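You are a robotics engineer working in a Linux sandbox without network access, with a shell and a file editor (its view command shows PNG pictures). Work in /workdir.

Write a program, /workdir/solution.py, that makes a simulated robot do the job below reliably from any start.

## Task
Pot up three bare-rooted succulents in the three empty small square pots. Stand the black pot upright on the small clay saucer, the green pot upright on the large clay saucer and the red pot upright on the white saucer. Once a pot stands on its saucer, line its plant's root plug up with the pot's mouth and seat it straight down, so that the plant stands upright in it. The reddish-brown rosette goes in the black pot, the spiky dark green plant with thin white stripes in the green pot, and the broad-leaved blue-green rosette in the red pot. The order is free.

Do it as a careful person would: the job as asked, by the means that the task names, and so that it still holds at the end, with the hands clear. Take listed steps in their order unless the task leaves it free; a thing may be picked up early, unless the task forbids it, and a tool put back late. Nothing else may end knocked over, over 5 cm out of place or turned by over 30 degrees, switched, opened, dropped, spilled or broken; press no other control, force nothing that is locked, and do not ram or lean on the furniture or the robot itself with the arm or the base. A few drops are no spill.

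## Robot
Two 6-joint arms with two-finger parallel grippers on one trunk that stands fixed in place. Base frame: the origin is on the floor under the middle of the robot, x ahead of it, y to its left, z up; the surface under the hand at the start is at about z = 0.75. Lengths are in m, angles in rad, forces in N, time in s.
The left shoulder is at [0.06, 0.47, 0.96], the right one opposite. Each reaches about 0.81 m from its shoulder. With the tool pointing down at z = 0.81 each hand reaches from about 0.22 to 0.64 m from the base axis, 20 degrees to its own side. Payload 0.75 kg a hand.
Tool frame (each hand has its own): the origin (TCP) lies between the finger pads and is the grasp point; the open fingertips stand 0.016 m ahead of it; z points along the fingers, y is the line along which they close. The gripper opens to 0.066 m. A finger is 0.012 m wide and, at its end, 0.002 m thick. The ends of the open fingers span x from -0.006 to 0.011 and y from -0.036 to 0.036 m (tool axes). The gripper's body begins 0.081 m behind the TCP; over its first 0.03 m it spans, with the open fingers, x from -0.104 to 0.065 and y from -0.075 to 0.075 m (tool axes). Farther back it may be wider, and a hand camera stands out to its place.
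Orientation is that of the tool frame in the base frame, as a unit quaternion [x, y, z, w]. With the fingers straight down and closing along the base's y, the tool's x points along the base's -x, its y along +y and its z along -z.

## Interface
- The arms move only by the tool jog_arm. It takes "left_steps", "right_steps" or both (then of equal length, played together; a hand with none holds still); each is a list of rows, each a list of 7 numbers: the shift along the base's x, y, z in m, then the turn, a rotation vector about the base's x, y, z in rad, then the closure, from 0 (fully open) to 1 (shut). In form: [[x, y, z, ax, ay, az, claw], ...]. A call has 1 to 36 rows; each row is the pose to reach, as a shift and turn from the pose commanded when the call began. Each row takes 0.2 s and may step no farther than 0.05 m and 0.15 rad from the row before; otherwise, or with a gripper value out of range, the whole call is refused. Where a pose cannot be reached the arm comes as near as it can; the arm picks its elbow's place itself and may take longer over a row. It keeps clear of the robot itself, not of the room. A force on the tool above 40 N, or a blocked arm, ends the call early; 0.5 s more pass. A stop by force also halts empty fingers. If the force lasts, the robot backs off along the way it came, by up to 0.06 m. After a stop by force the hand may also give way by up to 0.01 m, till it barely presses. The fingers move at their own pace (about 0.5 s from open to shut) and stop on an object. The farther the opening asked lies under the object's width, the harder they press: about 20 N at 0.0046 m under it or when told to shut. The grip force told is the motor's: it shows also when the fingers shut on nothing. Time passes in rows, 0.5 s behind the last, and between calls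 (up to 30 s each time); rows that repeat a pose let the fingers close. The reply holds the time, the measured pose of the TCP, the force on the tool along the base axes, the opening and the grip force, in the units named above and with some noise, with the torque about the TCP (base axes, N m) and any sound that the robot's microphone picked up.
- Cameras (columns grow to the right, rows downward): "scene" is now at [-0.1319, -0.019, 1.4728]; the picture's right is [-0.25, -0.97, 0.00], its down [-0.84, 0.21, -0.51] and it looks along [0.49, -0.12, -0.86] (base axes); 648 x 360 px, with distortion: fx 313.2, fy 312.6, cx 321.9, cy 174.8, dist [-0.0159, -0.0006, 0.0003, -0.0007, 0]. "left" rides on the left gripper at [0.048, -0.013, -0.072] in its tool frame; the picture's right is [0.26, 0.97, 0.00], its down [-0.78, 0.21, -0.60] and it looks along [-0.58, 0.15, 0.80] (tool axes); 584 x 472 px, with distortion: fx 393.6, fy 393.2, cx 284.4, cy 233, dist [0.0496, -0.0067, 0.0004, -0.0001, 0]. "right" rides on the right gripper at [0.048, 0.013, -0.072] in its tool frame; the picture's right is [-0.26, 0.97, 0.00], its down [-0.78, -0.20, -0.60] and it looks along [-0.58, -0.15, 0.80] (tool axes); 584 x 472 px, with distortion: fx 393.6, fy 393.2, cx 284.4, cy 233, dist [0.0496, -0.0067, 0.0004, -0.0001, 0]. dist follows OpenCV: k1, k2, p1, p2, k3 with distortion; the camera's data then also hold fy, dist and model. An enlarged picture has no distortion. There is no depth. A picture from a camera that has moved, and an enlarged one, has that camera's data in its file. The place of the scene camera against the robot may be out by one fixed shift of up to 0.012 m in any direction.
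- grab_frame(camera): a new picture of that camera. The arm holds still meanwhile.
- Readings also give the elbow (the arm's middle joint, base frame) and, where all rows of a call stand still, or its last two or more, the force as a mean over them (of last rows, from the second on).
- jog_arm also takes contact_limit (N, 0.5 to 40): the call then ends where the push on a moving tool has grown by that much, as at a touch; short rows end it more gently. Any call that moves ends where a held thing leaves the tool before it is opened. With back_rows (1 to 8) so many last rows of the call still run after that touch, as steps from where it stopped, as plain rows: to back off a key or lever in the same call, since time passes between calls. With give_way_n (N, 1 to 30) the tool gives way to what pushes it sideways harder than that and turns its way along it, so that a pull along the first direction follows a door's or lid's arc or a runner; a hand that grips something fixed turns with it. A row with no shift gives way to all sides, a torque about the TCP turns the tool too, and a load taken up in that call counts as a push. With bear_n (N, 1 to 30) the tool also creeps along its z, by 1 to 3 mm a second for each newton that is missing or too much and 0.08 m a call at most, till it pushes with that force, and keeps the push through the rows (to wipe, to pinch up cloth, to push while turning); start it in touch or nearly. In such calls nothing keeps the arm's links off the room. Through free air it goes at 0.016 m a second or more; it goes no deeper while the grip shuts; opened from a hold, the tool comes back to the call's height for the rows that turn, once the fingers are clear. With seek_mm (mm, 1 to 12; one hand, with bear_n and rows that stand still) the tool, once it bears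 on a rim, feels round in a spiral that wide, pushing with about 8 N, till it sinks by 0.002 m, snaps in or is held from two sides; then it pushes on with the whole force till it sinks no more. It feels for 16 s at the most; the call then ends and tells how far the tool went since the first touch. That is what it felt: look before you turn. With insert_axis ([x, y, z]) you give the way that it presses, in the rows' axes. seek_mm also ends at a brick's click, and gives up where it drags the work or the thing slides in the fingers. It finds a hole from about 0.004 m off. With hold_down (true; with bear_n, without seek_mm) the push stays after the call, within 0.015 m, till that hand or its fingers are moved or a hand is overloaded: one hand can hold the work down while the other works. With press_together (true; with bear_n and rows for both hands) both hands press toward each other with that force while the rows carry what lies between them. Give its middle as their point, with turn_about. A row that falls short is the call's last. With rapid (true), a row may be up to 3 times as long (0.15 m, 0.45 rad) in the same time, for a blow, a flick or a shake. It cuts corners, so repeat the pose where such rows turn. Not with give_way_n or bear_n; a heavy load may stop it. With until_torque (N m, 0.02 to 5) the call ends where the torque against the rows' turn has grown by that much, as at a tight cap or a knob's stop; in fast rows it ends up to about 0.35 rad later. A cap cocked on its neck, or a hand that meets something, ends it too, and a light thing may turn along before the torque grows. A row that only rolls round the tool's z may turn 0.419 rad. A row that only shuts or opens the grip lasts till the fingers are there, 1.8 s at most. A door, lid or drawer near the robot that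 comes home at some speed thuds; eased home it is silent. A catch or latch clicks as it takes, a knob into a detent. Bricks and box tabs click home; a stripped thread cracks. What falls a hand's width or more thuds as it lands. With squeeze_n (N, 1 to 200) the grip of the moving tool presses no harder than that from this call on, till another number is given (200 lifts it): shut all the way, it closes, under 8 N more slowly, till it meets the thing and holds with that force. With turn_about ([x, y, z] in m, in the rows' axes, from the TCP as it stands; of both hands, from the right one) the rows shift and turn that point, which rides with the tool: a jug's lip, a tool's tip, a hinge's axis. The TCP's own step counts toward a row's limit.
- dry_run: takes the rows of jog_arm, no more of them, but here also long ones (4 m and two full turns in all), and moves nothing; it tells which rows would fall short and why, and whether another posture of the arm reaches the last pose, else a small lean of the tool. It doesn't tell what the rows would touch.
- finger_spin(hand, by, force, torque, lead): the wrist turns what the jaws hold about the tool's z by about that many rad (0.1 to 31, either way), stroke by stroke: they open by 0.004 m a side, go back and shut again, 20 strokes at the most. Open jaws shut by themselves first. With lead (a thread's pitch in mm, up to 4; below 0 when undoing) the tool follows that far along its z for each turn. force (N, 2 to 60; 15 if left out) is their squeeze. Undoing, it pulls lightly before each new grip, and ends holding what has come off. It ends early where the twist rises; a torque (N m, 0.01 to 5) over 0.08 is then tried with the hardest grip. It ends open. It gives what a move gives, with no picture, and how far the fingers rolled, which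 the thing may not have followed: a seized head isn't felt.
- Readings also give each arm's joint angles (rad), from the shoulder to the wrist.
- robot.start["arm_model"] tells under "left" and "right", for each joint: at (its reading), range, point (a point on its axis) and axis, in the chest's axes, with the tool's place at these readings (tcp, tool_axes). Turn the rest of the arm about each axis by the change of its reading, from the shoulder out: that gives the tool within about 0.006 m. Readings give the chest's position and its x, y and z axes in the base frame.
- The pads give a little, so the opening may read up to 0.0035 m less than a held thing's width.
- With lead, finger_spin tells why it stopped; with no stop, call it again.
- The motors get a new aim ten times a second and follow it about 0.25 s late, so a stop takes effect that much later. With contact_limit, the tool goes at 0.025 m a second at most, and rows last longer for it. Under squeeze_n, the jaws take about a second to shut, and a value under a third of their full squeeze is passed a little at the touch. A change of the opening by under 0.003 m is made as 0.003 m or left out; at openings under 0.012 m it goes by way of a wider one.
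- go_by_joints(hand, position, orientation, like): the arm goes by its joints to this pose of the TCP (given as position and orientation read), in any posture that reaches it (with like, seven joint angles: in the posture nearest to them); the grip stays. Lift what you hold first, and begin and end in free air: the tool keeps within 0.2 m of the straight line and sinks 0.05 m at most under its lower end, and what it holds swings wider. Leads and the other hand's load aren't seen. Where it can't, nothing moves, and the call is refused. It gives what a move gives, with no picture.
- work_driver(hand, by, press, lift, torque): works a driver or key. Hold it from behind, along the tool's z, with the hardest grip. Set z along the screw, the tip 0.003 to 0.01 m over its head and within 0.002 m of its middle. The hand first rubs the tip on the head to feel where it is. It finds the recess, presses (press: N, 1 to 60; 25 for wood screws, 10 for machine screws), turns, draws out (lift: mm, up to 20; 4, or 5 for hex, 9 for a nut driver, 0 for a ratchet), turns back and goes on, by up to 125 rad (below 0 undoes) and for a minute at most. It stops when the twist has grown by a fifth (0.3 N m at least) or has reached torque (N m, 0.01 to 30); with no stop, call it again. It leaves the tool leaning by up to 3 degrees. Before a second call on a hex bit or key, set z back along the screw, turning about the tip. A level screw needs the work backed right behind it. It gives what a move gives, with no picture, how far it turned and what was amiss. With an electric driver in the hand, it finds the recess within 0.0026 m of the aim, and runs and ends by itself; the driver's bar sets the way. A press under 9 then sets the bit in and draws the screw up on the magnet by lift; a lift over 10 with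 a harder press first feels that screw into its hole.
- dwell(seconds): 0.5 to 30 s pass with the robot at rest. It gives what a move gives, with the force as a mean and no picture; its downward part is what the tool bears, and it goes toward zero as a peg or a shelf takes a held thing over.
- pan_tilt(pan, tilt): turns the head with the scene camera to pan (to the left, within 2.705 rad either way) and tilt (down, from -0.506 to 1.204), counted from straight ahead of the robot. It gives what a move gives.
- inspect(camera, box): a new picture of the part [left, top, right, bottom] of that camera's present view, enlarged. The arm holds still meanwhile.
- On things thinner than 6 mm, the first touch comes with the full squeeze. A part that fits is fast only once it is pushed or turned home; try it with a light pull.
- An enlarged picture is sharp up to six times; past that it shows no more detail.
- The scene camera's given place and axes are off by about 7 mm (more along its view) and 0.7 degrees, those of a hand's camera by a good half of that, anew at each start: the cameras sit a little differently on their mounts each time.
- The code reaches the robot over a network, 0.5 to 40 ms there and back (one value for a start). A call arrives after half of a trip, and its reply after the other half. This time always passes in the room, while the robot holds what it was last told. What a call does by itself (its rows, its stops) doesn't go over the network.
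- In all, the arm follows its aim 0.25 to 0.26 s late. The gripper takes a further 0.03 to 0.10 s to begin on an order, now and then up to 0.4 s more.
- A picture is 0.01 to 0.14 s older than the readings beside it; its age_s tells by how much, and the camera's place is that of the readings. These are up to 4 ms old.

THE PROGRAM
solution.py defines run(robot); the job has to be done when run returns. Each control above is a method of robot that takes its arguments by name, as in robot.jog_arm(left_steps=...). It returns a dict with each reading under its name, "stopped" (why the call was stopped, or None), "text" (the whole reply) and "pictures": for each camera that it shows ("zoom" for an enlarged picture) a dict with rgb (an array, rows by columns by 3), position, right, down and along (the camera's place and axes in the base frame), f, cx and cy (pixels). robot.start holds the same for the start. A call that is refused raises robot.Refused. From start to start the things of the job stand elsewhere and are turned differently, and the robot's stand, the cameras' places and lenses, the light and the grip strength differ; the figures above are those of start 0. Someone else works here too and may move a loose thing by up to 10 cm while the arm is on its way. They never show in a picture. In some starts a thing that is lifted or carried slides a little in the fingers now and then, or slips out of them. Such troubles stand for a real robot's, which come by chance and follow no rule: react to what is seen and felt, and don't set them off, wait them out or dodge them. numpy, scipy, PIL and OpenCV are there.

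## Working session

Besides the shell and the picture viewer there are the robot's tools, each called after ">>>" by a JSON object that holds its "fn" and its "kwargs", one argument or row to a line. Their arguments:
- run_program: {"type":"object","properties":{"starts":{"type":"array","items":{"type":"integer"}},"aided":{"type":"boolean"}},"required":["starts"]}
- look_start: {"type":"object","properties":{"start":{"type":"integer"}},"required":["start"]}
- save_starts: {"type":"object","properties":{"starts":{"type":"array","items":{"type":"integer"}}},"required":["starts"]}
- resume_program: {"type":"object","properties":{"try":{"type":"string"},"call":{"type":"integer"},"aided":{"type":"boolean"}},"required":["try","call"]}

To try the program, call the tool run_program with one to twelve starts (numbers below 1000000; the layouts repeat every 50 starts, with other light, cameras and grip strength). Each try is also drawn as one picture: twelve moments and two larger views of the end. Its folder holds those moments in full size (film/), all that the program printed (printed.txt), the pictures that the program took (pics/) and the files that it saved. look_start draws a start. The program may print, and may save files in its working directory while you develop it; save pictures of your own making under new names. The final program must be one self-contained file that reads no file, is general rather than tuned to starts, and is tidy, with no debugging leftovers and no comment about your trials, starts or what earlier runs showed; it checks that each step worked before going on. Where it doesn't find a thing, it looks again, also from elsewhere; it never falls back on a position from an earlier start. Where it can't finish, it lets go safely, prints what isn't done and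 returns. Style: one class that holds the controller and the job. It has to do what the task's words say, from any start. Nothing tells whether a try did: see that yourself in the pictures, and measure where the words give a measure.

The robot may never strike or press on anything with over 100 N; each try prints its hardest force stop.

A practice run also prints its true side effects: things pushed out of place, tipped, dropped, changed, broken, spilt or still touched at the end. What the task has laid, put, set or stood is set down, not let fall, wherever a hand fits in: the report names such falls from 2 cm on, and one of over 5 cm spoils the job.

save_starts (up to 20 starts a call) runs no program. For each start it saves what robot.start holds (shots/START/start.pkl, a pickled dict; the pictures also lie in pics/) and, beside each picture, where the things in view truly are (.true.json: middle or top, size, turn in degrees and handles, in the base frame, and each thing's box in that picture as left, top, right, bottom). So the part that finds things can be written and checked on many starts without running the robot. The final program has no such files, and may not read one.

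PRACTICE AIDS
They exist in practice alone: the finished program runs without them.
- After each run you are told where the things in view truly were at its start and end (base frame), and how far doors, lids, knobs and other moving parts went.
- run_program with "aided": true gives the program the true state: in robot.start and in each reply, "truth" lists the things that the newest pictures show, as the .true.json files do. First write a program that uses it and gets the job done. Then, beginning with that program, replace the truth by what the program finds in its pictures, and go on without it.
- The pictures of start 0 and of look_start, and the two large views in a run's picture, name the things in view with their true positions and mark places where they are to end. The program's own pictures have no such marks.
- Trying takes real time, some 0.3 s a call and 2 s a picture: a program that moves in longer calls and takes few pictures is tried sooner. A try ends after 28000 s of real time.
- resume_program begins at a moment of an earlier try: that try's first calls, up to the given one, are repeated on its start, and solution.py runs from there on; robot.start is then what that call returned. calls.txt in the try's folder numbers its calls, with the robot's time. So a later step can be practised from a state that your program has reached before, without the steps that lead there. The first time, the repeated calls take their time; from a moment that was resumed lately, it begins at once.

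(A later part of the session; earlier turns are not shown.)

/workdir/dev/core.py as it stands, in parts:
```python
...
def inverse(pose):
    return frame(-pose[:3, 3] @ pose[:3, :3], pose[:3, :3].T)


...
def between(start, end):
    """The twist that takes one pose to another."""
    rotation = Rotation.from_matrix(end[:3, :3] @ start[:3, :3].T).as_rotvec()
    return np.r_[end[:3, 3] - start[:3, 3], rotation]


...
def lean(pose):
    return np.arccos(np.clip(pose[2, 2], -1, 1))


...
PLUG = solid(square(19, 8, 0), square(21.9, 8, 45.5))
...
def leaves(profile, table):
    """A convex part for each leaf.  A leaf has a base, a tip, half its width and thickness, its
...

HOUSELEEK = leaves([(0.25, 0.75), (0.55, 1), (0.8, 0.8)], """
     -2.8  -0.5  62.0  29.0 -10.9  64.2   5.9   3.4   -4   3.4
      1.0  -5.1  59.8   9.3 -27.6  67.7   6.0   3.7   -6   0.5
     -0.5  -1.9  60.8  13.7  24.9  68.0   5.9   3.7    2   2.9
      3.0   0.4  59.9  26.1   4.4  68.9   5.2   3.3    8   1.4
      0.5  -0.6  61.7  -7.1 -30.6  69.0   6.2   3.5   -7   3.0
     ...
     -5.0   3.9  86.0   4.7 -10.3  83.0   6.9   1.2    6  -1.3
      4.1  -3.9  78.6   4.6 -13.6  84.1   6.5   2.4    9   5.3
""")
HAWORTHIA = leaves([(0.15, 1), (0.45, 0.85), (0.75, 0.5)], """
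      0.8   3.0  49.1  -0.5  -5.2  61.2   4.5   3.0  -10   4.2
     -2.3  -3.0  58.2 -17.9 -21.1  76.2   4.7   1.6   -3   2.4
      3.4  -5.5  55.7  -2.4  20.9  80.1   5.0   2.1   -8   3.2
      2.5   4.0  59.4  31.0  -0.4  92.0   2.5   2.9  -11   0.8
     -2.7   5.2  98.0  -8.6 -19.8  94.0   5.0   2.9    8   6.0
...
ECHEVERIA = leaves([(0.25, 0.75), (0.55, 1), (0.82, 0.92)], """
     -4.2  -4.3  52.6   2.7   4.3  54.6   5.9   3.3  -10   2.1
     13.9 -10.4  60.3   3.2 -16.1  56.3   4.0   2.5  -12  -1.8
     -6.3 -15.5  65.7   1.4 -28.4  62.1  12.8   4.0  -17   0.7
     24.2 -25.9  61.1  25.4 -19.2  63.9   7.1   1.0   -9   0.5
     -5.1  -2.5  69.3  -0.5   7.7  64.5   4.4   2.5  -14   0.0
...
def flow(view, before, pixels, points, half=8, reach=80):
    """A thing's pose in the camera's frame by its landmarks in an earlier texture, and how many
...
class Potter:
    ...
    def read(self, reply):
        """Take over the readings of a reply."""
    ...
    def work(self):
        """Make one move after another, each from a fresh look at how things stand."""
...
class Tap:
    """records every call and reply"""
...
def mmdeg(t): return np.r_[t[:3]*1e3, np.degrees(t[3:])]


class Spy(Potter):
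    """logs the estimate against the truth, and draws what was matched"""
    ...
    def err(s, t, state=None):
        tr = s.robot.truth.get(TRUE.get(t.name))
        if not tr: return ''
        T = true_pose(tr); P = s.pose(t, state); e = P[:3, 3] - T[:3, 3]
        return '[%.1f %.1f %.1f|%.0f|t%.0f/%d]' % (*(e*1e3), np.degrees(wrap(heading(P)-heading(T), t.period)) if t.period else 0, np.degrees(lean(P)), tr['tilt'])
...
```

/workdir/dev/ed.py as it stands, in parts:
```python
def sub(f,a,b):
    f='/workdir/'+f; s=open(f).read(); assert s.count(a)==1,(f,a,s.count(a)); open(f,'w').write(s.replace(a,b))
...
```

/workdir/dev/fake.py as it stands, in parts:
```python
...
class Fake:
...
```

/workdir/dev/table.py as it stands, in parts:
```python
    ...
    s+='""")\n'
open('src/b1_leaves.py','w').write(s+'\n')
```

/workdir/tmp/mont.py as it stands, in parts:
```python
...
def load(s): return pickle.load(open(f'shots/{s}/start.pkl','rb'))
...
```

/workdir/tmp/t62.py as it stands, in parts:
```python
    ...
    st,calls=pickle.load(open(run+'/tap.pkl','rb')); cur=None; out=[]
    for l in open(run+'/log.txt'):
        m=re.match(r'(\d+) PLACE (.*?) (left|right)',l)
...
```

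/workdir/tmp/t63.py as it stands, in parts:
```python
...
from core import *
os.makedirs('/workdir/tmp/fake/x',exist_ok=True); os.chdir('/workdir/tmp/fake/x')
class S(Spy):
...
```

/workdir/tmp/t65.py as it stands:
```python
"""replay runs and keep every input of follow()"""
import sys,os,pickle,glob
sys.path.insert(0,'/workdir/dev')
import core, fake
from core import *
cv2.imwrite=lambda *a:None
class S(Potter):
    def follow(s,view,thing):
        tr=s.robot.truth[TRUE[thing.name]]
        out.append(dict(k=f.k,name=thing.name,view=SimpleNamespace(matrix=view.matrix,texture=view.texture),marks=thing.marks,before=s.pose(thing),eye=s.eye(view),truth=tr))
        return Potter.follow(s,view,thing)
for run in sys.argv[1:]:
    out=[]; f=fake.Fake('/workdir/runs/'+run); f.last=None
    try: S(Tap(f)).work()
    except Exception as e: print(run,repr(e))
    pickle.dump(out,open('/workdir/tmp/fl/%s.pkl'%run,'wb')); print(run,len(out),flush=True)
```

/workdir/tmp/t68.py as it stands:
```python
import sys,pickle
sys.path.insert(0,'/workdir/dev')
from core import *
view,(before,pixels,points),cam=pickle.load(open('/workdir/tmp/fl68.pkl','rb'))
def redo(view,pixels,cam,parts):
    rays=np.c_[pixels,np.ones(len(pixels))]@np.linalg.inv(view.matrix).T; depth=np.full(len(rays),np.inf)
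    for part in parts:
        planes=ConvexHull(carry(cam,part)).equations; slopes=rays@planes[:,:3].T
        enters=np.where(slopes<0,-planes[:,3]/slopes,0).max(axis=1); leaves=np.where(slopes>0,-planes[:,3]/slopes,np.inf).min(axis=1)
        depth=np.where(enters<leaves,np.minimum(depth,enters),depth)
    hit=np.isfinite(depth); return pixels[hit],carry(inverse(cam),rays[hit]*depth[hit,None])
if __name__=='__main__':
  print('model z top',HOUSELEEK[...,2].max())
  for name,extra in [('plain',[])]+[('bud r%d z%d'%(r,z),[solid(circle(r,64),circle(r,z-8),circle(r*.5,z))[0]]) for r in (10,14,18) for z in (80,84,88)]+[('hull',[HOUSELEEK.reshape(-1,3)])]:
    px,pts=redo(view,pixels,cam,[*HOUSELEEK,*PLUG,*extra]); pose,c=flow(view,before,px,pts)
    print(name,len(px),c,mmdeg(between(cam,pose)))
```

```bash
cd /workdir && export OMP_NUM_THREADS=1 && cat > tmp/t69.py <<'E'
import sys,pickle,glob
sys.path.insert(0,'/workdir/dev')
from core import *
exec('def redo'+open('/workdir/tmp/t68.py').read().split('def redo')[1].split("if __name__")[0])
PRO=[(0.25, 0.75), (0.55, 1), (0.8, 0.8)]
V={'reddish rosette':{'plain':[*HOUSELEEK],'h84':[*HOUSELEEK,*leaves(PRO,'0 0 62 0 -0.5 84 19 19 0 0')],'h86':[*HOUSELEEK,*leaves(PRO,'0 0 60 0 -0.5 86 21 21 0 0')],'hull':[HOUSELEEK.reshape(-1,3)]},
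   'blue-green rosette':{'plain':[*ECHEVERIA]},'spiky plant':{'plain':[*HAWORTHIA]}}
for f in sorted(glob.glob('/workdir/tmp/fl/*.pkl')):
    last=None
    for d in pickle.load(open(f,'rb')):
        first=d['name']!=last; last=d['name']
        if not first and d['truth']['tilt']<3: continue
        if not first and d['name']!='reddish rosette': continue
        cam=inverse(d['eye'])@d['before']; o='%s %d %s true %d |'%(f[-10:-4],d['k'],d['name'][:5],d['truth']['tilt'])
        for n,parts in V[d['name']].items():
            px,pts=redo(d['view'],d['marks'][1],cam,[*parts,*PLUG]); pose,c=flow(d['view'],d['marks'][0],px,pts)
            o+=' %s %d/%d t%.1f |'%(n,c,len(px),np.degrees(lean(d['eye']@pose)))
        print(o,flush=True)
E
sleep 200; python3 tmp/t69.py | sort -k3,3 -s; cat tmp/r0.txt tmp/r1.txt
```

```text
art169 137 blue- true 0 | plain 182/209 t0.3 |
art203 117 blue- true 0 | plain 104/183 t0.7 |
art220 144 blue- true 0 | plain 184/250 t0.8 |
art221 71 blue- true 0 | plain 174/186 t0.4 |
art222 88 blue- true 0 | plain 164/190 t0.2 |
art223 62 blue- true 0 | plain 164/180 t0.5 |
art226 144 blue- true 0 | plain 135/149 t0.8 |
art227 131 blue- true 0 | plain 95/142 t0.3 |
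tart33 137 blue- true 0 | plain 172/222 t0.2 |
tart34 134 blue- true 1 | plain 143/230 t1.8 |
art169 70 reddi true 0 | plain 221/250 t0.8 | h84 226/250 t0.8 | h86 226/250 t0.8 | hull 224/250 t0.7 |
art169 74 reddi true 6 | plain 39/250 t5.5 | h84 38/250 t3.2 | h86 38/250 t5.0 | hull 42/250 t4.8 |
art203 57 reddi true 0 | plain 202/220 t0.2 | h84 204/220 t0.3 | h86 203/220 t0.3 | hull 206/220 t0.3 |
art220 69 reddi true 1 | plain 210/230 t0.6 | h84 210/230 t0.5 | h86 209/230 t0.5 | hull 212/230 t0.5 |
art221 140 reddi true 0 | plain 225/250 t0.8 | h84 233/250 t0.8 | h86 233/250 t0.8 | hull 233/250 t0.7 |
art222 164 reddi true 0 | plain 181/196 t0.3 | h84 180/196 t0.4 | h86 178/196 t0.3 | hull 182/196 t0.3 |
art223 127 reddi true 1 | plain 213/250 t0.9 | h84 219/250 t0.8 | h86 219/250 t0.9 | hull 219/250 t0.8 |
art226 74 reddi true 0 | plain 191/199 t0.3 | h84 191/199 t0.3 | h86 191/199 t0.3 | hull 191/199 t0.3 |
art227 65 reddi true 0 | plain 208/249 t1.1 | h84 214/249 t1.0 | h86 216/249 t1.0 | hull 214/249 t0.8 |
tart33 71 reddi true 0 | plain 180/190 t0.6 | h84 180/190 t0.6 | h86 179/190 t0.6 | hull 179/190 t0.5 |
tart34 68 reddi true 7 | plain 54/223 t4.4 | h84 68/223 t6.6 | h86 77/223 t6.0 | hull 80/224 t5.7 |
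tart34 71 reddi true 10 | plain 102/183 t1.3 | h84 106/183 t1.4 | h86 105/183 t1.4 | hull 103/183 t1.3 |
tart34 75 reddi true 10 | plain 163/176 t0.2 | h84 163/176 t0.3 | h86 163/176 t0.3 | hull 163/176 t0.4 |
tart34 78 reddi true 11 | plain 188/209 t0.3 | h84 188/209 t0.3 | h86 188/209 t0.3 | hull 186/209 t0.2 |
tart34 80 reddi true 11 | plain 175/209 t0.4 | h84 176/209 t0.4 | h86 175/209 t0.4 | hull 174/209 t0.5 |
art169 205 spiky true 1 | plain 110/231 t0.7 |
art203 184 spiky true 1 | plain 161/222 t1.8 |
art220 214 spiky true 4 | plain 103/187 t4.4 |
art221 211 spiky true 1 | plain 114/231 t1.3 |
art222 246 spiky true 5 | plain 88/198 t5.6 |
art223 196 spiky true 0 | plain 94/186 t0.6 |
art226 222 spiky true 5 | plain 71/180 t5.2 |
art227 202 spiky true 1 | plain 155/247 t0.8 |
tart33 208 spiky true 1 | plain 129/174 t1.7 |
tart34 205 spiky true 0 | plain 96/178 t0.5 |
049_start34 15
047_start220 15
Setback: the blue-green rosette is not where it should be
047_start221 15
Setback: the black pot is not where it should be
047_start222 15
047_start223 15
047_start203 15
047_start169 15
049_start33 15
Setback: the red pot has been moved
047_start226 15
047_start227 15
Setback: the red pot is not where it should be
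047_start228 15
```

```bash
cd /workdir && export OMP_NUM_THREADS=1 && pkill -f t65.py; python3 - <<'E'
import sys; sys.path.insert(0,'dev')
from ed import *
f='src/b1_leaves.py'
sub(f,'''      4.1  -3.9  78.6   4.6 -13.6  84.1   6.5   2.4    9   5.3
''','''      4.1  -3.9  78.6   4.6 -13.6  84.1   6.5   2.4    9   5.3
      0.0   0.0  60.0   0.0  -0.5  86.0  21.0  21.0    0   0.0
''')
sub(f,'''HOUSELEEK = leaves(''','''# The last row is the rosette's tightly packed heart.
HOUSELEEK = leaves(''')
E
python3 dev/mk.py; cat > tmp/t70.py <<'E'
import sys,os
sys.path.insert(0,'/workdir/dev')
import core, fake
from core import *
cv2.imwrite=lambda *a:None
class S(Spy):
    def place(s,p):
        if p.thing.name=='reddish rosette': raise fake.End('ok %s'%s.err(p.thing))
        Spy.place(s,p)
for run in sys.argv[1:]:
    d='/workdir/tmp/fake/'+run; os.makedirs(d,exist_ok=True); os.chdir(d)
    f=fake.Fake('/workdir/runs/'+run); f.last=None
    try: S(Tap(f)).work()
    except Exception as e: print(run,repr(e))
    for tag,l in (('old','/workdir/runs/'+run+'/log.txt'),('new','log.txt')):
        t=open(l).read().split('PLACE reddish')[0]
        import re
        print(' ',tag,' '.join('%s%s:%s'%(m[0][0],m[1],m[2][1:]) for m in re.findall(r'(scene|left) \d+ reddish rosette (\d+) (\S+)',t)),flush=True)
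E
(python3 tmp/t70.py 049_start34 047_start220 047_start226 049_start33 > tmp/r0.txt 2>&1 &); python3 tmp/t70.py 047_start203 047_start169 047_start227 047_start224 > tmp/r1.txt 2>&1; sleep 8; cat tmp/r0.txt tmp/r1.txt
```

```text
049_start34 End('ok [6.3 -10.7 3.8|-0|t6/7]')
  old s176:.89 s177:.52 s176:.89 s176:.51 s178:.55 s176:.89 l66:.90 s183:.85 s173:.88 l163:.77 l151:.79 l157:.80 l164:.85
  new s184:.87 s182:.54 s184:.85 s188:.55 s179:.48 s184:.87 l68:.85 s210:.86 s181:.85 l174:.78 l159:.81 l163:.79 l170:.85
047_start220 End('ok [3.6 4.7 0.3|-0|t1/1]')
  old s181:.84 s178:.58 s171:.48 s181:.83 s187:.41 s181:.84 s184:.90 s178:.83 l165:.82 l152:.75 l146:.80 l159:.79
  new s180:.79 s181:.79 s182:.53 s188:.52 s188:.52 s181:.79 s206:.91 s176:.80 l171:.81 l161:.74 l156:.78 l169:.73
Setback: the red pot has been moved
047_start226 End('ok [1.3 2.2 -0.6|-0|t0/0]')
  old s175:.84 s174:.85 s176:.37 s172:.52 s184:.49 s174:.85 s184:.82 l58:.83 s181:.81 s178:.84 l159:.94 l140:.87 l141:.88 l159:.90
  new s181:.83 s182:.38 s180:.55 s182:.83 s180:.51 s181:.83 s207:.83 l61:.80 s206:.82 s184:.84 l166:.92 l151:.86 l151:.88 l166:.89
049_start33 End('ok [9.7 9.7 0.4|-0|t0/0]')
  old s166:.85 s166:.85 s180:.53 s176:.46 s179:.39 s166:.85 l15:.80 s180:.89 s164:.86 l156:.91 l147:.84 l147:.88 l161:.90
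  new s173:.84 s174:.85 s181:.54 s184:.37 s178:.44 s174:.85 l15:.80 s205:.93 s167:.86 l162:.90 l155:.83 l158:.87 l166:.91
047_start203 End('ok [-0.5 3.4 0.9|1|t1/0]')
  old s177:.82 s176:.83 s174:.45 s170:.50 s170:.48 s176:.83 s191:.70 s175:.82 l162:.80 l151:.85 l150:.82 l160:.84
  new s183:.82 s185:.81 s183:.51 s184:.49 s181:.47 s183:.82 s230:.72 s187:.80 l167:.30 l157:.84 l155:.83 l168:.86
047_start169 End('ok [5.0 3.0 0.5|-2|t1/0]')
  old s182:.55 s183:.62 s182:.86 s183:.86 s181:.54 s183:.86 s187:.88 s141:.86 l184:.90 l160:.86 l171:.90 l177:.90
  new s187:.63 s187:.86 s187:.86 s190:.54 s180:.57 s187:.86 s217:.88 s144:.85 l185:.87 l170:.86 l174:.88 l178:.84
047_start227 End('ok [7.7 -6.3 0.5|-2|t1/0]')
  old s180:.96 s181:.95 s174:.64 s180:.56 s174:.56 s180:.96 s177:.93 s180:.95 l161:.91 l159:.90 l158:.92 l155:.91
  new s190:.92 s189:.92 s184:.57 s184:.65 s182:.64 s190:.92 s206:.91 s188:.92 l169:.87 l168:.88 l167:.91 l160:.88
047_start224 End('ok [2.9 -0.9 0.5|-2|t1/1]')
  old s180:.84 s168:.55 s170:.54 s180:.85 s171:.53 s180:.85 s182:.77 s180:.86 l165:.90 l144:.89 l139:.88 l150:.92
  new s187:.84 s184:.55 s178:.53 s186:.84 s177:.53 s186:.84 s210:.79 s187:.85 l167:.88 l147:.90 l145:.88 l158:.91
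```

```bash
cd /workdir && export OMP_NUM_THREADS=1 && grep -n "reddish" tmp/fake/047_start203/log.txt | sed -n 8,16p | cut -c1-120; cat > tmp/t71.py <<'E'
exec(open('/workdir/tmp/t68.py').read().split("if __name__")[0])
PRO=[(0.25, 0.75), (0.55, 1), (0.8, 0.8)]
H=HOUSELEEK[:-1]
for z0,z1 in ((60,84),(62,84),(62,86),(64,86),(66,86)):
    o=''
    for r in (15,17,19):
        px,pts=redo(view,pixels,cam,[*H,*PLUG,*leaves(PRO,'0 0 %d 0 -0.5 %d %d %d 0 0'%(z0,z1,r,r))]); pose,c=flow(view,before,px,pts)
        o+=' r%d %d %.1f |'%(r,c,mmdeg(between(cam,pose))[3])
    print(z0,z1,o)
E
python3 tmp/t71.py
```

```text
100:45     scene 43 reddish rosette 230 0.72 [0.6 3.8 -0.0|-1|t0/0]
101:45 FOUND white saucer[5.2 2.1 0.1|0|t0/0] large clay saucer[2.9 3.2 -0.1|0|t0/0] small clay saucer[1.2 3.8 0.1|0|t1/
102:45 PICK reddish rosette left cost 0.15 side 180 pitch 0.05 rel yaw -65 {'name': 'red houseleek', 'centre': [0.312, 0
104:47     scene 47 reddish rosette 187 0.80 [0.6 3.9 -0.0|-1|t0/0]
108:48     left 48 reddish rosette 167 0.30 [-0.3 1.7 0.0|0|t0/0]
109:48     left 48 reddish rosette? 166 0.82 [3.3 2.8 0.3|2|t1/0]
117:53     left 53 reddish rosette 157 0.84 [-0.2 3.6 0.3|1|t1/0]
125:58     left 58 reddish rosette 155 0.83 [-0.4 4.1 0.5|1|t1/0]
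130:60     left 60 reddish rosette 168 0.86 [-0.6 3.2 0.6|1|t1/0]
60 84  r15 62 -6.7 | r17 56 -1.9 | r19 68 -6.9 |
62 84  r15 56 -1.0 | r17 57 -1.0 | r19 68 -6.8 |
62 86  r15 59 -1.5 | r17 60 -1.4 | r19 76 -6.3 |
64 86  r15 58 -0.8 | r17 60 -1.4 | r19 73 -6.1 |
66 86  r15 59 -1.4 | r17 69 -6.1 | r19 71 -6.0 |
```

```bash
cd /workdir && export OMP_NUM_THREADS=1 && sed -i 's/      0.0   0.0  60.0   0.0  -0.5  86.0  21.0  21.0    0   0.0/      0.0   0.0  62.0   0.0  -0.5  86.0  19.0  19.0    0   0.0/' src/b1_leaves.py && python3 dev/mk.py && (python3 tmp/t70.py 049_start34 047_start220 047_start226 049_start33 > tmp/r0.txt 2>&1 &); cd /workdir; sleep 1; OMP_NUM_THREADS=1 python3 tmp/t70.py 047_start203 047_start169 047_start227 047_start224 > tmp/r1.txt 2>&1; sleep 8; cat tmp/r0.txt tmp/r1.txt
```

```text
049_start34 End('ok [6.1 -10.5 4.1|-0|t6/7]')
  old s176:.89 s177:.52 s176:.89 s176:.51 s178:.55 s176:.89 l66:.90 s183:.85 s173:.88 l163:.77 l151:.79 l157:.80 l164:.85
  new s181:.88 s177:.52 s180:.87 s180:.56 s179:.50 s181:.88 l69:.88 s199:.87 s178:.87 l165:.77 l155:.81 l162:.80 l170:.86
047_start220 End('ok [3.8 4.7 0.3|-0|t1/1]')
  old s181:.84 s178:.58 s171:.48 s181:.83 s187:.41 s181:.84 s184:.90 s178:.83 l165:.82 l152:.75 l146:.80 l159:.79
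  new s184:.82 s182:.56 s184:.82 s195:.55 s185:.80 s184:.82 s204:.91 s177:.81 l166:.80 l159:.74 l150:.80 l165:.77
Setback: the red pot has been moved
047_start226 End('ok [1.3 2.2 -0.5|-0|t0/0]')
  old s175:.84 s174:.85 s176:.37 s172:.52 s184:.49 s174:.85 s184:.82 l58:.83 s181:.81 s178:.84 l159:.94 l140:.87 l141:.88 l159:.90
  new s181:.83 s187:.39 s177:.56 s180:.83 s174:.49 s180:.83 s205:.84 l59:.83 s200:.83 s183:.84 l160:.92 l143:.86 l147:.87 l161:.91
049_start33 End('ok [9.5 9.8 0.5|-0|t0/0]')
  old s166:.85 s166:.85 s180:.53 s176:.46 s179:.39 s166:.85 l15:.80 s180:.89 s164:.86 l156:.91 l147:.84 l147:.88 l161:.90
  new s172:.84 s172:.85 s183:.52 s186:.39 s177:.42 s172:.85 l15:.80 s201:.92 s172:.86 l157:.91 l150:.84 l152:.86 l165:.90
047_start203 End('ok [-0.5 3.2 0.6|1|t0/0]')
  old s177:.82 s176:.83 s174:.45 s170:.50 s170:.48 s176:.83 s191:.70 s175:.82 l162:.80 l151:.85 l150:.82 l160:.84
  new s177:.82 s177:.81 s178:.49 s175:.52 s171:.48 s177:.82 s217:.74 s177:.82 l163:.80 l152:.85 l154:.80 l165:.87
047_start169 End('ok [4.9 2.9 0.6|-1|t1/0]')
  old s182:.55 s183:.62 s182:.86 s183:.86 s181:.54 s183:.86 s187:.88 s141:.86 l184:.90 l160:.86 l171:.90 l177:.90
  new s189:.63 s187:.87 s187:.87 s182:.56 s183:.57 s187:.87 s212:.88 s145:.86 l185:.89 l169:.88 l173:.88 l185:.86
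047_start227 End('ok [7.7 -6.2 0.4|-2|t1/0]')
  old s180:.96 s181:.95 s174:.64 s180:.56 s174:.56 s180:.96 s177:.93 s180:.95 l161:.91 l159:.90 l158:.92 l155:.91
  new s188:.93 s188:.93 s179:.65 s183:.56 s179:.56 s188:.93 s195:.92 s188:.92 l167:.92 l166:.90 l164:.92 l159:.92
047_start224 End('ok [3.1 -1.0 0.6|-2|t1/1]')
  old s180:.84 s168:.55 s170:.54 s180:.85 s171:.53 s180:.85 s182:.77 s180:.86 l165:.90 l144:.89 l139:.88 l150:.92
  new s183:.84 s171:.54 s172:.55 s183:.85 s174:.53 s183:.85 s198:.78 s183:.85 l167:.90 l150:.90 l144:.90 l155:.93
```

```bash
cd /workdir && python3 dev/mk.py final && diff validated_048.py solution.py; awk 'length>100' solution.py; python3 -c "import solution"
```

```text
248a249
> # The last row is the rosette's tightly packed heart.
267a269
>       0.0   0.0  62.0   0.0  -0.5  86.0  19.0  19.0    0   0.0
```

>>> {"fn": "run_program", "kwargs": {
  "starts": [40,41,42,43,44]
}}

```text
start 40: the program ran to its end; ended at 376 s after 222 calls; force stops 0; side effects: none; picture: runs/050_start40/film.png
truly, at the start (base frame, m): red houseleek nursery pot middle [0.241, 0.198, 0.779], turned -5.0 degrees; pot saucer top [0.41, 0.219, 0.758], turned -6.0 degrees; zebra haworthia nursery pot middle [0.259, -0.039, 0.779], turned 149.0 degrees; clay saucer top [0.429, -0.023, 0.758], turned 85.0 degrees; blue echeveria nursery pot middle [0.354, -0.443, 0.779], turned -57.0 degrees; saucer top [0.447, -0.258, 0.754], turned 158.0 degrees; red houseleek middle [0.301, 0.295, 0.793], turned 56.0 degrees; pot spare top [0.241, 0.198, 0.753], turned -5.0 degrees; zebra haworthia middle [0.273, 0.062, 0.803], turned -173.0 degrees; blue echeveria middle [0.256, -0.178, 0.797], turned 133.0 degrees; pot red top [0.354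, -0.443, 0.753], turned -57.0 degrees; white saucer middle [0.447, -0.258, 0.761], turned 158.0 degrees; clay saucer middle [0.429, -0.023, 0.764], turned 85.0 degrees; plant saucer middle [0.41, 0.219, 0.76], turned -6.0 degrees; green echeveria middle [0.655, -0.231, 0.801], turned -89.0 degrees; green echeveria nursery pot middle [0.659, -0.229, 0.779], turned -89.0 degrees
truly, at the end (base frame, m): red houseleek nursery pot middle [0.409, 0.219, 0.787], turned 56.0 degrees; pot saucer top [0.41, 0.219, 0.758], turned -6.0 degrees; zebra haworthia nursery pot middle [0.426, -0.021, 0.787], turned 140.0 degrees; blue echeveria nursery pot middle [0.445, -0.26, 0.783], turned -66.0 degrees; saucer top [0.447, -0.258, 0.754], turned 158.0 degrees; red houseleek middle [0.409, 0.221, 0.804], turned 144.0 degrees; pot spare top [0.409, 0.219, 0.761], turned 56.0 degrees; zebra haworthia middle [0.424, -0.019, 0.814], turned 140.0 degrees; blue echeveria middle [0.448, -0.256, 0.804], turned 114.0 degrees; pot red top [0.445, -0.26, 0.757], turned -66.0 degrees; watering jug middle [0.585, 0.535, 0.822], turned 110.0 degrees; white saucer middle [0.447, -0.258, 0.761], turned 158.0 degrees; plant saucer middle [0.41, 0.219, 0.76], turned -6.0 degrees; metal scoop middle [0.545, 0.25, 0.771], turned 82.0 degrees; plant mister trigger middle [0.715, 0.311, 0.93], turned to -0.0 degrees (shut 0.0, open 20.0); coral cactus middle [0.678, -0.489, 0.772], turned 33.0 degrees
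truly, parts that move: plant mister trigger turns from 0 (shut) to 20 (open) degrees: -0 at the start, -0 to -0 on the way, -0 at the end

start 41: the program ran to its end; ended at 398 s after 236 calls; force stops 0; side effects: none; picture: runs/050_start41/film.png
truly, at the start (base frame, m): red houseleek nursery pot middle [0.298, 0.278, 0.779], turned -55.0 degrees; pot saucer top [0.415, 0.223, 0.758], turned -111.0 degrees; zebra haworthia nursery pot middle [0.307, -0.067, 0.779], turned -13.0 degrees; clay saucer top [0.504, 0.061, 0.758], turned 3.0 degrees; blue echeveria nursery pot middle [0.432, -0.331, 0.779], turned 87.0 degrees; saucer top [0.46, -0.2, 0.754], turned -90.0 degrees; red houseleek middle [0.399, 0.374, 0.793], turned -101.0 degrees; pot spare top [0.298, 0.278, 0.753], turned -55.0 degrees; zebra haworthia middle [0.365, 0.092, 0.803], turned 4.0 degrees; pot spare top [0.307, -0.067, 0.753], turned -13.0 degrees; blue echeveria middle [0.31, -0.241, 0.797], turned 48.0 degrees; pot red top [0.432, -0.331, 0.753], turned 87.0 degrees; plant saucer middle [0.415, 0.223, 0.76], turned -111.0 degrees; white saucer middle [0.46, -0.2, 0.761], turned -90.0 degrees; clay saucer middle [0.504, 0.061, 0.764], turned 3.0 degrees; metal scoop middle [0.595, 0.3, 0.771], turned 82.0 degrees
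truly, at the end (base frame, m): red houseleek nursery pot middle [0.417, 0.223, 0.787], turned -33.0 degrees; pot saucer top [0.415, 0.223, 0.758], turned -111.0 degrees; zebra haworthia nursery pot middle [0.501, 0.064, 0.787], turned 51.0 degrees; clay saucer top [0.504, 0.061, 0.758], turned 3.0 degrees; blue echeveria nursery pot middle [0.462, -0.198, 0.783], turned 122.0 degrees; saucer top [0.46, -0.2, 0.754], turned -90.0 degrees; red houseleek middle [0.418, 0.221, 0.804], turned -34.0 degrees; pot spare top [0.417, 0.223, 0.761], turned -33.0 degrees; zebra haworthia middle [0.502, 0.067, 0.814], turned 51.0 degrees; pot spare top [0.501, 0.064, 0.761], turned 51.0 degrees; blue echeveria middle [0.465, -0.194, 0.804], turned 122.0 degrees; pot red top [0.462, -0.198, 0.757], turned 122.0 degrees; plant saucer middle [0.415, 0.223, 0.76], turned -111.0 degrees; white saucer middle [0.46, -0.2, 0.761], turned -90.0 degrees; metal scoop middle [0.595, 0.3, 0.771], turned 82.0 degrees; watering jug middle [0.635, 0.585, 0.822], turned 110.0 degrees
Setback: the red pot is not where it should be

start 42: the program ran to its end; ended at 371 s after 224 calls; force stops 0; side effects: none; picture: runs/050_start42/film.png
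truly, at the start (base frame, m): red houseleek nursery pot middle [0.339, 0.108, 0.779], turned 101.0 degrees; pot saucer top [0.464, 0.233, 0.758], turned -71.0 degrees; zebra haworthia nursery pot middle [0.305, -0.078, 0.779], turned 113.0 degrees; clay saucer top [0.474, -0.016, 0.758], turned 91.0 degrees; blue echeveria nursery pot middle [0.31, -0.342, 0.779], turned 136.0 degrees; saucer top [0.479, -0.307, 0.754], turned 5.0 degrees; red houseleek middle [0.43, 0.355, 0.793], turned 136.0 degrees; pot spare top [0.339, 0.108, 0.753], turned 101.0 degrees; zebra haworthia middle [0.33, 0.022, 0.803], turned -179.0 degrees; blue echeveria middle [0.309, -0.23, 0.797], turned -72.0 degrees; pot red top [0.31, -0.342, 0.753], turned 136.0 degrees; clay saucer middle [0.474, -0.016, 0.764], turned 91.0 degrees; white saucer middle [0.479, -0.307, 0.761], turned 5.0 degrees; plant saucer middle [0.464, 0.233, 0.76], turned -71.0 degrees; metal scoop middle [0.595, 0.25, 0.771], turned 82.0 degrees; potting mix tub middle [0.675, 0.035, 0.785], turned -90.0 degrees
truly, at the end (base frame, m): red houseleek nursery pot middle [0.464, 0.234, 0.787], turned 153.0 degrees; pot saucer top [0.464, 0.233, 0.758], turned -71.0 degrees; zebra haworthia nursery pot middle [0.471, -0.014, 0.787], turned 48.0 degrees; blue echeveria nursery pot middle [0.478, -0.307, 0.783], turned 111.0 degrees; saucer top [0.479, -0.307, 0.754], turned 5.0 degrees; red houseleek middle [0.464, 0.237, 0.804], turned 153.0 degrees; pot spare top [0.464, 0.234, 0.761], turned 153.0 degrees; zebra haworthia middle [0.469, -0.013, 0.814], turned 138.0 degrees; pot spare top [0.471, -0.014, 0.761], turned 48.0 degrees; blue echeveria middle [0.474, -0.311, 0.804], turned -69.0 degrees; pot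 red top [0.478, -0.307, 0.757], turned 111.0 degrees; white saucer middle [0.479, -0.307, 0.761], turned 5.0 degrees; plant saucer middle [0.464, 0.233, 0.76], turned -71.0 degrees; watering jug middle [0.635, 0.535, 0.822], turned 110.0 degrees; metal scoop middle [0.595, 0.25, 0.771], turned 82.0 degrees
truly, parts that move: plant mister trigger turns from 0 (shut) to 20 (open) degrees: -0 at the start, -0 to -0 on the way, -0 at the end

start 43: the program ran to its end; ended at 377 s after 225 calls; force stops 0; side effects: none; picture: runs/050_start43/film.png
truly, at the start (base frame, m): red houseleek nursery pot middle [0.395, 0.118, 0.779], turned -1.0 degrees; pot saucer top [0.502, 0.177, 0.758], turned 109.0 degrees; zebra haworthia nursery pot middle [0.344, -0.137, 0.779], turned -66.0 degrees; clay saucer top [0.556, -0.085, 0.758], turned -1.0 degrees; blue echeveria nursery pot middle [0.382, -0.368, 0.779], turned 77.0 degrees; saucer top [0.55, -0.296, 0.754], turned 10.0 degrees; red houseleek middle [0.352, 0.249, 0.793], turned -85.0 degrees; pot spare top [0.395, 0.118, 0.753], turned -1.0 degrees; zebra haworthia middle [0.363, -0.021, 0.803], turned 65.0 degrees; blue echeveria middle [0.364, -0.262, 0.797], turned 118.0 degrees; pot red top [0.382, -0.368, 0.753], turned 77.0 degrees; plant saucer middle [0.502, 0.177, 0.76], turned 109.0 degrees; white saucer middle [0.55, -0.296, 0.761], turned 10.0 degrees; clay saucer middle [0.556, -0.085, 0.764], turned -1.0 degrees; metal scoop middle [0.645, 0.2, 0.771], turned 82.0 degrees; potting mix tub middle [0.725, -0.015, 0.785], turned -90.0 degrees
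truly, at the end (base frame, m): red houseleek nursery pot middle [0.499, 0.177, 0.787], turned -30.0 degrees; pot saucer top [0.502, 0.177, 0.758], turned 109.0 degrees; zebra haworthia nursery pot middle [0.553, -0.083, 0.787], turned -144.0 degrees; clay saucer top [0.556, -0.085, 0.758], turned -1.0 degrees; blue echeveria nursery pot middle [0.549, -0.295, 0.783], turned 17.0 degrees; saucer top [0.55, -0.296, 0.754], turned 10.0 degrees; red houseleek middle [0.496, 0.176, 0.804], turned -119.0 degrees; pot spare top [0.499, 0.177, 0.761], turned -30.0 degrees; zebra haworthia middle [0.557, -0.082, 0.814], turned 36.0 degrees; pot spare top [0.553, -0.083, 0.761], turned -144.0 degrees; blue echeveria middle [0.554, -0.292, 0.804], turned 107.0 degrees; pot red top [0.55, -0.295, 0.757], turned 17.0 degrees; white saucer middle [0.55, -0.296, 0.761], turned 10.0 degrees; plant saucer middle [0.502, 0.177, 0.76], turned 109.0 degrees; watering jug middle [0.685, 0.485, 0.822], turned 110.0 degrees

start 44: the program ran to its end; ended at 441 s after 267 calls; force stops 0; side effects: none; picture: runs/050_start44/film.png
truly, at the start (base frame, m): red houseleek nursery pot middle [0.394, 0.052, 0.779], turned 91.0 degrees; pot saucer top [0.473, 0.176, 0.758], turned 70.0 degrees; zebra haworthia nursery pot middle [0.364, -0.15, 0.779], turned -179.0 degrees; clay saucer top [0.549, -0.068, 0.758], turned -13.0 degrees; blue echeveria nursery pot middle [0.363, -0.436, 0.779], turned 154.0 degrees; saucer top [0.525, -0.397, 0.754], turned 94.0 degrees; red houseleek middle [0.357, 0.316, 0.793], turned 136.0 degrees; pot spare top [0.394, 0.052, 0.753], turned 91.0 degrees; zebra haworthia middle [0.343, -0.031, 0.803], turned 89.0 degrees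; pot spare top [0.364, -0.15, 0.753], turned -179.0 degrees; blue echeveria middle [0.493, -0.234, 0.797], turned -85.0 degrees; pot red top [0.363, -0.436, 0.753], turned 154.0 degrees; plant saucer middle [0.473, 0.176, 0.76], turned 70.0 degrees; clay saucer middle [0.549, -0.068, 0.764], turned -13.0 degrees; metal scoop middle [0.645, 0.2, 0.771], turned 82.0 degrees; white saucer middle [0.525, -0.397, 0.761], turned 94.0 degrees
truly, at the end (base frame, m): red houseleek nursery pot middle [0.473, 0.176, 0.787], turned 145.0 degrees; pot saucer top [0.473, 0.176, 0.758], turned 70.0 degrees; zebra haworthia nursery pot middle [0.546, -0.068, 0.787], turned -142.0 degrees; clay saucer top [0.549, -0.068, 0.758], turned -13.0 degrees; blue echeveria nursery pot middle [0.523, -0.397, 0.783], turned -171.0 degrees; saucer top [0.525, -0.397, 0.754], turned 94.0 degrees; red houseleek middle [0.473, 0.177, 0.804], turned 145.0 degrees; pot spare top [0.473, 0.176, 0.761], turned 145.0 degrees; zebra haworthia middle [0.548, -0.067, 0.814], turned 38.0 degrees; pot spare top [0.546, -0.068, 0.761], turned -142.0 degrees; blue echeveria middle [0.519, -0.4, 0.804], turned -81.0 degrees; pot red top [0.523, -0.397, 0.757], turned -171.0 degrees; white saucer middle [0.525, -0.397, 0.761], turned 94.0 degrees; plant saucer middle [0.473, 0.176, 0.76], turned 70.0 degrees; watering jug middle [0.685, 0.485, 0.822], turned 110.0 degrees
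truly, parts that move: plant mister trigger turns from 0 (shut) to 20 (open) degrees: -0 at the start, -0 to -0 on the way, -0 at the end
Setback: the right hand is held up
```

>>> {"fn": "run_program", "kwargs": {
  "starts": [45,46,47,48,49]
}}

```text
start 45: the program ran to its end; ended at 363 s after 220 calls; force stops 0; side effects: none; picture: runs/051_start45/film.png
truly, at the start (base frame, m): red houseleek nursery pot middle [0.376, 0.108, 0.779], turned 154.0 degrees; pot saucer top [0.503, 0.22, 0.758], turned 8.0 degrees; zebra haworthia nursery pot middle [0.42, -0.118, 0.779], turned -99.0 degrees; clay saucer top [0.518, 0.008, 0.758], turned -98.0 degrees; blue echeveria nursery pot middle [0.363, -0.285, 0.779], turned 180.0 degrees; saucer top [0.538, -0.276, 0.754], turned 68.0 degrees; red houseleek middle [0.377, 0.222, 0.793], turned 124.0 degrees; pot spare top [0.376, 0.108, 0.753], turned 154.0 degrees; zebra haworthia middle [0.354, -0.001, 0.803], turned 160.0 degrees; pot spare top [0.42, -0.118, 0.753], turned -99.0 degrees; blue echeveria middle [0.37, -0.206, 0.797], turned -77.0 degrees; pot red top [0.363, -0.285, 0.753], turned 180.0 degrees; clay saucer middle [0.518, 0.008, 0.764], turned -98.0 degrees; white saucer middle [0.538, -0.276, 0.761], turned 68.0 degrees; plant saucer middle [0.503, 0.22, 0.76], turned 8.0 degrees; metal scoop middle [0.645, 0.25, 0.771], turned 82.0 degrees
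truly, at the end (base frame, m): red houseleek nursery pot middle [0.501, 0.22, 0.787], turned -118.0 degrees; pot saucer top [0.503, 0.22, 0.758], turned 8.0 degrees; zebra haworthia nursery pot middle [0.511, 0.007, 0.787], turned -138.0 degrees; blue echeveria nursery pot middle [0.539, -0.276, 0.783], turned 113.0 degrees; saucer top [0.538, -0.276, 0.754], turned 68.0 degrees; red houseleek middle [0.501, 0.223, 0.804], turned 152.0 degrees; pot spare top [0.501, 0.22, 0.761], turned -118.0 degrees; zebra haworthia middle [0.508, 0.006, 0.814], turned -137.0 degrees; pot spare top [0.511, 0.007, 0.761], turned -138.0 degrees; blue echeveria middle [0.535, -0.28, 0.804], turned -68.0 degrees; pot red top [0.539, -0.276, 0.757], turned 113.0 degrees; white saucer middle [0.538, -0.276, 0.761], turned 68.0 degrees; plant saucer middle [0.503, 0.22, 0.76], turned 8.0 degrees; watering jug middle [0.685, 0.535, 0.822], turned 110.0 degrees

start 46: the program ran to its end; ended at 390 s after 238 calls; force stops 0; side effects: none; picture: runs/051_start46/film.png
truly, at the start (base frame, m): red houseleek nursery pot middle [0.264, 0.189, 0.779], turned 79.0 degrees; pot saucer top [0.392, 0.093, 0.758], turned 110.0 degrees; zebra haworthia nursery pot middle [0.283, -0.137, 0.779], turned -35.0 degrees; clay saucer top [0.412, -0.064, 0.758], turned -87.0 degrees; blue echeveria nursery pot middle [0.255, -0.348, 0.779], turned -153.0 degrees; saucer top [0.463, -0.379, 0.754], turned -54.0 degrees; red houseleek middle [0.294, 0.3, 0.793], turned 128.0 degrees; zebra haworthia middle [0.263, -0.023, 0.803], turned 115.0 degrees; pot spare top [0.283, -0.137, 0.753], turned -35.0 degrees; blue echeveria middle [0.272, -0.243, 0.797], turned -179.0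 degrees; pot red top [0.255, -0.348, 0.753], turned -153.0 degrees; plant saucer middle [0.392, 0.093, 0.76], turned 110.0 degrees; clay saucer middle [0.412, -0.064, 0.764], turned -87.0 degrees; white saucer middle [0.463, -0.379, 0.761], turned -54.0 degrees; metal scoop middle [0.545, 0.2, 0.771], turned 82.0 degrees; potting mix tub middle [0.625, -0.015, 0.785], turned -90.0 degrees
truly, at the end (base frame, m): red houseleek nursery pot middle [0.391, 0.095, 0.787], turned 131.0 degrees; pot saucer top [0.392, 0.093, 0.758], turned 110.0 degrees; zebra haworthia nursery pot middle [0.408, -0.063, 0.787], turned -130.0 degrees; blue echeveria nursery pot middle [0.463, -0.379, 0.783], turned 102.0 degrees; saucer top [0.463, -0.379, 0.754], turned -54.0 degrees; red houseleek middle [0.392, 0.096, 0.804], turned 131.0 degrees; pot spare top [0.391, 0.095, 0.761], turned 131.0 degrees; zebra haworthia middle [0.407, -0.061, 0.814], turned 140.0 degrees; pot spare top [0.408, -0.063, 0.761], turned -130.0 degrees; blue echeveria middle [0.467, -0.376, 0.804], turned 101.0 degrees; pot red top [0.463, -0.379, 0.757], turned 102.0 degrees; white saucer middle [0.463, -0.379, 0.761], turned -54.0 degrees; watering jug middle [0.585, 0.485, 0.822], turned 110.0 degrees; metal scoop middle [0.545, 0.2, 0.771], turned 82.0 degrees; green echeveria middle [0.655, -0.28, 0.801], turned -89.0 degrees; plant mister trigger middle [0.715, 0.261, 0.93], turned to -0.0 degrees (shut 0.0, open 20.0)
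truly, parts that move: plant mister trigger turns from 0 (shut) to 20 (open) degrees: -0 at the start, -0 to -0 on the way, -0 at the end

start 47: the program ran to its end; ended at 356 s after 214 calls; force stops 0; side effects: none; picture: runs/051_start47/film.png
truly, at the start (base frame, m): red houseleek nursery pot middle [0.274, 0.195, 0.779], turned -99.0 degrees; pot saucer top [0.409, 0.108, 0.758], turned 109.0 degrees; zebra haworthia nursery pot middle [0.251, -0.09, 0.779], turned 95.0 degrees; clay saucer top [0.41, -0.05, 0.758], turned -90.0 degrees; blue echeveria nursery pot middle [0.397, -0.409, 0.779], turned 16.0 degrees; saucer top [0.41, -0.25, 0.754], turned -90.0 degrees; red houseleek middle [0.269, 0.298, 0.793], turned -37.0 degrees; zebra haworthia middle [0.255, -0.003, 0.803], turned -109.0 degrees; blue echeveria middle [0.261, -0.21, 0.797], turned -102.0 degrees; pot red top [0.397, -0.409, 0.753], turned 16.0 degrees; plant saucer middle [0.409, 0.108, 0.76], turned 109.0 degrees; clay saucer middle [0.41, -0.05, 0.764], turned -90.0 degrees; white saucer middle [0.41, -0.25, 0.761], turned -90.0 degrees; potting mix tub middle [0.625, 0.035, 0.785], turned -90.0 degrees; metal scoop middle [0.545, 0.25, 0.771], turned 82.0 degrees; spoon middle [0.622, 0.25, 0.759], turned -84.0 degrees
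truly, at the end (base frame, m): red houseleek nursery pot middle [0.41, 0.109, 0.787], turned -47.0 degrees; pot saucer top [0.409, 0.108, 0.758], turned 109.0 degrees; zebra haworthia nursery pot middle [0.409, -0.052, 0.787], turned 48.0 degrees; clay saucer top [0.41, -0.05, 0.758], turned -90.0 degrees; blue echeveria nursery pot middle [0.411, -0.251, 0.783], turned 30.0 degrees; saucer top [0.41, -0.25, 0.754], turned -90.0 degrees; red houseleek middle [0.409, 0.107, 0.804], turned -47.0 degrees; pot spare top [0.41, 0.109, 0.761], turned -47.0 degrees; zebra haworthia middle [0.408, -0.051, 0.814], turned 138.0 degrees; pot spare top [0.409, -0.052, 0.761], turned 48.0 degrees; blue echeveria middle [0.409, -0.255, 0.804], turned -61.0 degrees; pot red top [0.411, -0.251, 0.757], turned 30.0 degrees; watering jug middle [0.585, 0.535, 0.822], turned 110.0 degrees; white saucer middle [0.41, -0.25, 0.761], turned -90.0 degrees; metal scoop middle [0.545, 0.25, 0.771], turned 82.0 degrees; plant mister trigger middle [0.715, 0.311, 0.93], turned to -0.0 degrees (shut 0.0, open 20.0)
truly, parts that move: plant mister trigger turns from 0 (shut) to 20 (open) degrees: -0 at the start, -0 to -0 on the way, -0 at the end

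start 48: the program ran to its end; ended at 352 s after 218 calls; force stops 0; side effects: none; picture: runs/051_start48/film.png
truly, at the start (base frame, m): red houseleek nursery pot middle [0.253, 0.216, 0.779], turned 0.0 degrees; pot saucer top [0.395, 0.18, 0.758], turned 15.0 degrees; zebra haworthia nursery pot middle [0.263, 0.016, 0.779], turned 96.0 degrees; clay saucer top [0.433, -0.052, 0.758], turned -85.0 degrees; blue echeveria nursery pot middle [0.291, -0.387, 0.779], turned -65.0 degrees; saucer top [0.459, -0.312, 0.754], turned -11.0 degrees; red houseleek middle [0.376, 0.323, 0.793], turned 149.0 degrees; pot spare top [0.253, 0.216, 0.753], turned 0.0 degrees; zebra haworthia middle [0.254, 0.09, 0.803], turned -92.0 degrees; pot spare top [0.263, 0.016, 0.753], turned 96.0 degrees; blue echeveria middle [0.301, -0.174, 0.797], turned -71.0 degrees; pot red top [0.291, -0.387, 0.753], turned -65.0 degrees; plant saucer middle [0.395, 0.18, 0.76], turned 15.0 degrees; clay saucer middle [0.433, -0.052, 0.764], turned -85.0 degrees; potting mix tub middle [0.625, 0.085, 0.785], turned -90.0 degrees; metal scoop middle [0.545, 0.3, 0.771], turned 82.0 degrees
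truly, at the end (base frame, m): red houseleek nursery pot middle [0.394, 0.18, 0.787], turned 53.0 degrees; pot saucer top [0.395, 0.18, 0.758], turned 15.0 degrees; zebra haworthia nursery pot middle [0.431, -0.053, 0.787], turned 49.0 degrees; clay saucer top [0.433, -0.052, 0.758], turned -85.0 degrees; blue echeveria nursery pot middle [0.461, -0.312, 0.783], turned -160.0 degrees; saucer top [0.459, -0.312, 0.754], turned -11.0 degrees; red houseleek middle [0.394, 0.182, 0.804], turned 142.0 degrees; pot spare top [0.394, 0.18, 0.761], turned 53.0 degrees; zebra haworthia middle [0.43, -0.055, 0.814], turned -131.0 degrees; pot spare top [0.431, -0.053, 0.761], turned 49.0 degrees; blue echeveria middle [0.458, -0.316, 0.804], turned -72.0 degrees; pot red top [0.461, -0.312, 0.757], turned -160.0 degrees; white saucer middle [0.459, -0.312, 0.761], turned -11.0 degrees; watering jug middle [0.585, 0.585, 0.822], turned 110.0 degrees; metal scoop middle [0.545, 0.3, 0.771], turned 82.0 degrees; plant saucer middle [0.395, 0.18, 0.76], turned 15.0 degrees
truly, parts that move: plant mister trigger turns from 0 (shut) to 20 (open) degrees: -0 at the start, -0 to -0 on the way, -0 at the end

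start 49: the program ran to its end; ended at 345 s after 214 calls; force stops 0; side effects: none; picture: runs/051_start49/film.png
truly, at the start (base frame, m): red houseleek nursery pot middle [0.332, 0.256, 0.779], turned 25.0 degrees; pot saucer top [0.465, 0.328, 0.758], turned 10.0 degrees; zebra haworthia nursery pot middle [0.29, -0.046, 0.779], turned 95.0 degrees; clay saucer top [0.489, 0.013, 0.758], turned 89.0 degrees; blue echeveria nursery pot middle [0.358, -0.353, 0.779], turned -39.0 degrees; saucer top [0.481, -0.183, 0.754], turned 2.0 degrees; red houseleek middle [0.347, 0.349, 0.793], turned 22.0 degrees; pot spare top [0.332, 0.256, 0.753], turned 25.0 degrees; zebra haworthia middle [0.325, 0.088, 0.803], turned 141.0 degrees; pot spare top [0.29, -0.046, 0.753], turned 95.0 degrees; blue echeveria middle [0.336, -0.152, 0.797], turned -90.0 degrees; pot red top [0.358, -0.353, 0.753], turned -39.0 degrees; white saucer middle [0.481, -0.183, 0.761], turned 2.0 degrees; clay saucer middle [0.489, 0.013, 0.764], turned 89.0 degrees; plant saucer middle [0.465, 0.328, 0.76], turned 10.0 degrees; metal scoop middle [0.595, 0.3, 0.771], turned 82.0 degrees
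truly, at the end (base frame, m): red houseleek nursery pot middle [0.462, 0.326, 0.787], turned 70.0 degrees; pot saucer top [0.465, 0.328, 0.758], turned 10.0 degrees; zebra haworthia nursery pot middle [0.488, 0.014, 0.787], turned 48.0 degrees; clay saucer top [0.489, 0.013, 0.758], turned 89.0 degrees; blue echeveria nursery pot middle [0.48, -0.182, 0.783], turned -58.0 degrees; saucer top [0.481, -0.183, 0.754], turned 2.0 degrees; red houseleek middle [0.463, 0.325, 0.804], turned -20.0 degrees; pot spare top [0.462, 0.326, 0.761], turned 70.0 degrees; zebra haworthia middle [0.49, 0.015, 0.814], turned 46.0 degrees; pot spare top [0.488, 0.014, 0.761], turned 48.0 degrees; blue echeveria middle [0.477, -0.186, 0.804], turned -58.0 degrees; pot red top [0.48, -0.182, 0.757], turned -58.0 degrees; plant saucer middle [0.465, 0.328, 0.76], turned 10.0 degrees; metal scoop middle [0.595, 0.3, 0.771], turned 82.0 degrees; watering jug middle [0.635, 0.585, 0.822], turned 110.0 degrees; white saucer middle [0.481, -0.183, 0.761], turned 2.0 degrees
truly, parts that move: plant mister trigger turns from 0 (shut) to 20 (open) degrees: -0 at the start, -0 to -0 on the way, -0 at the end
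```

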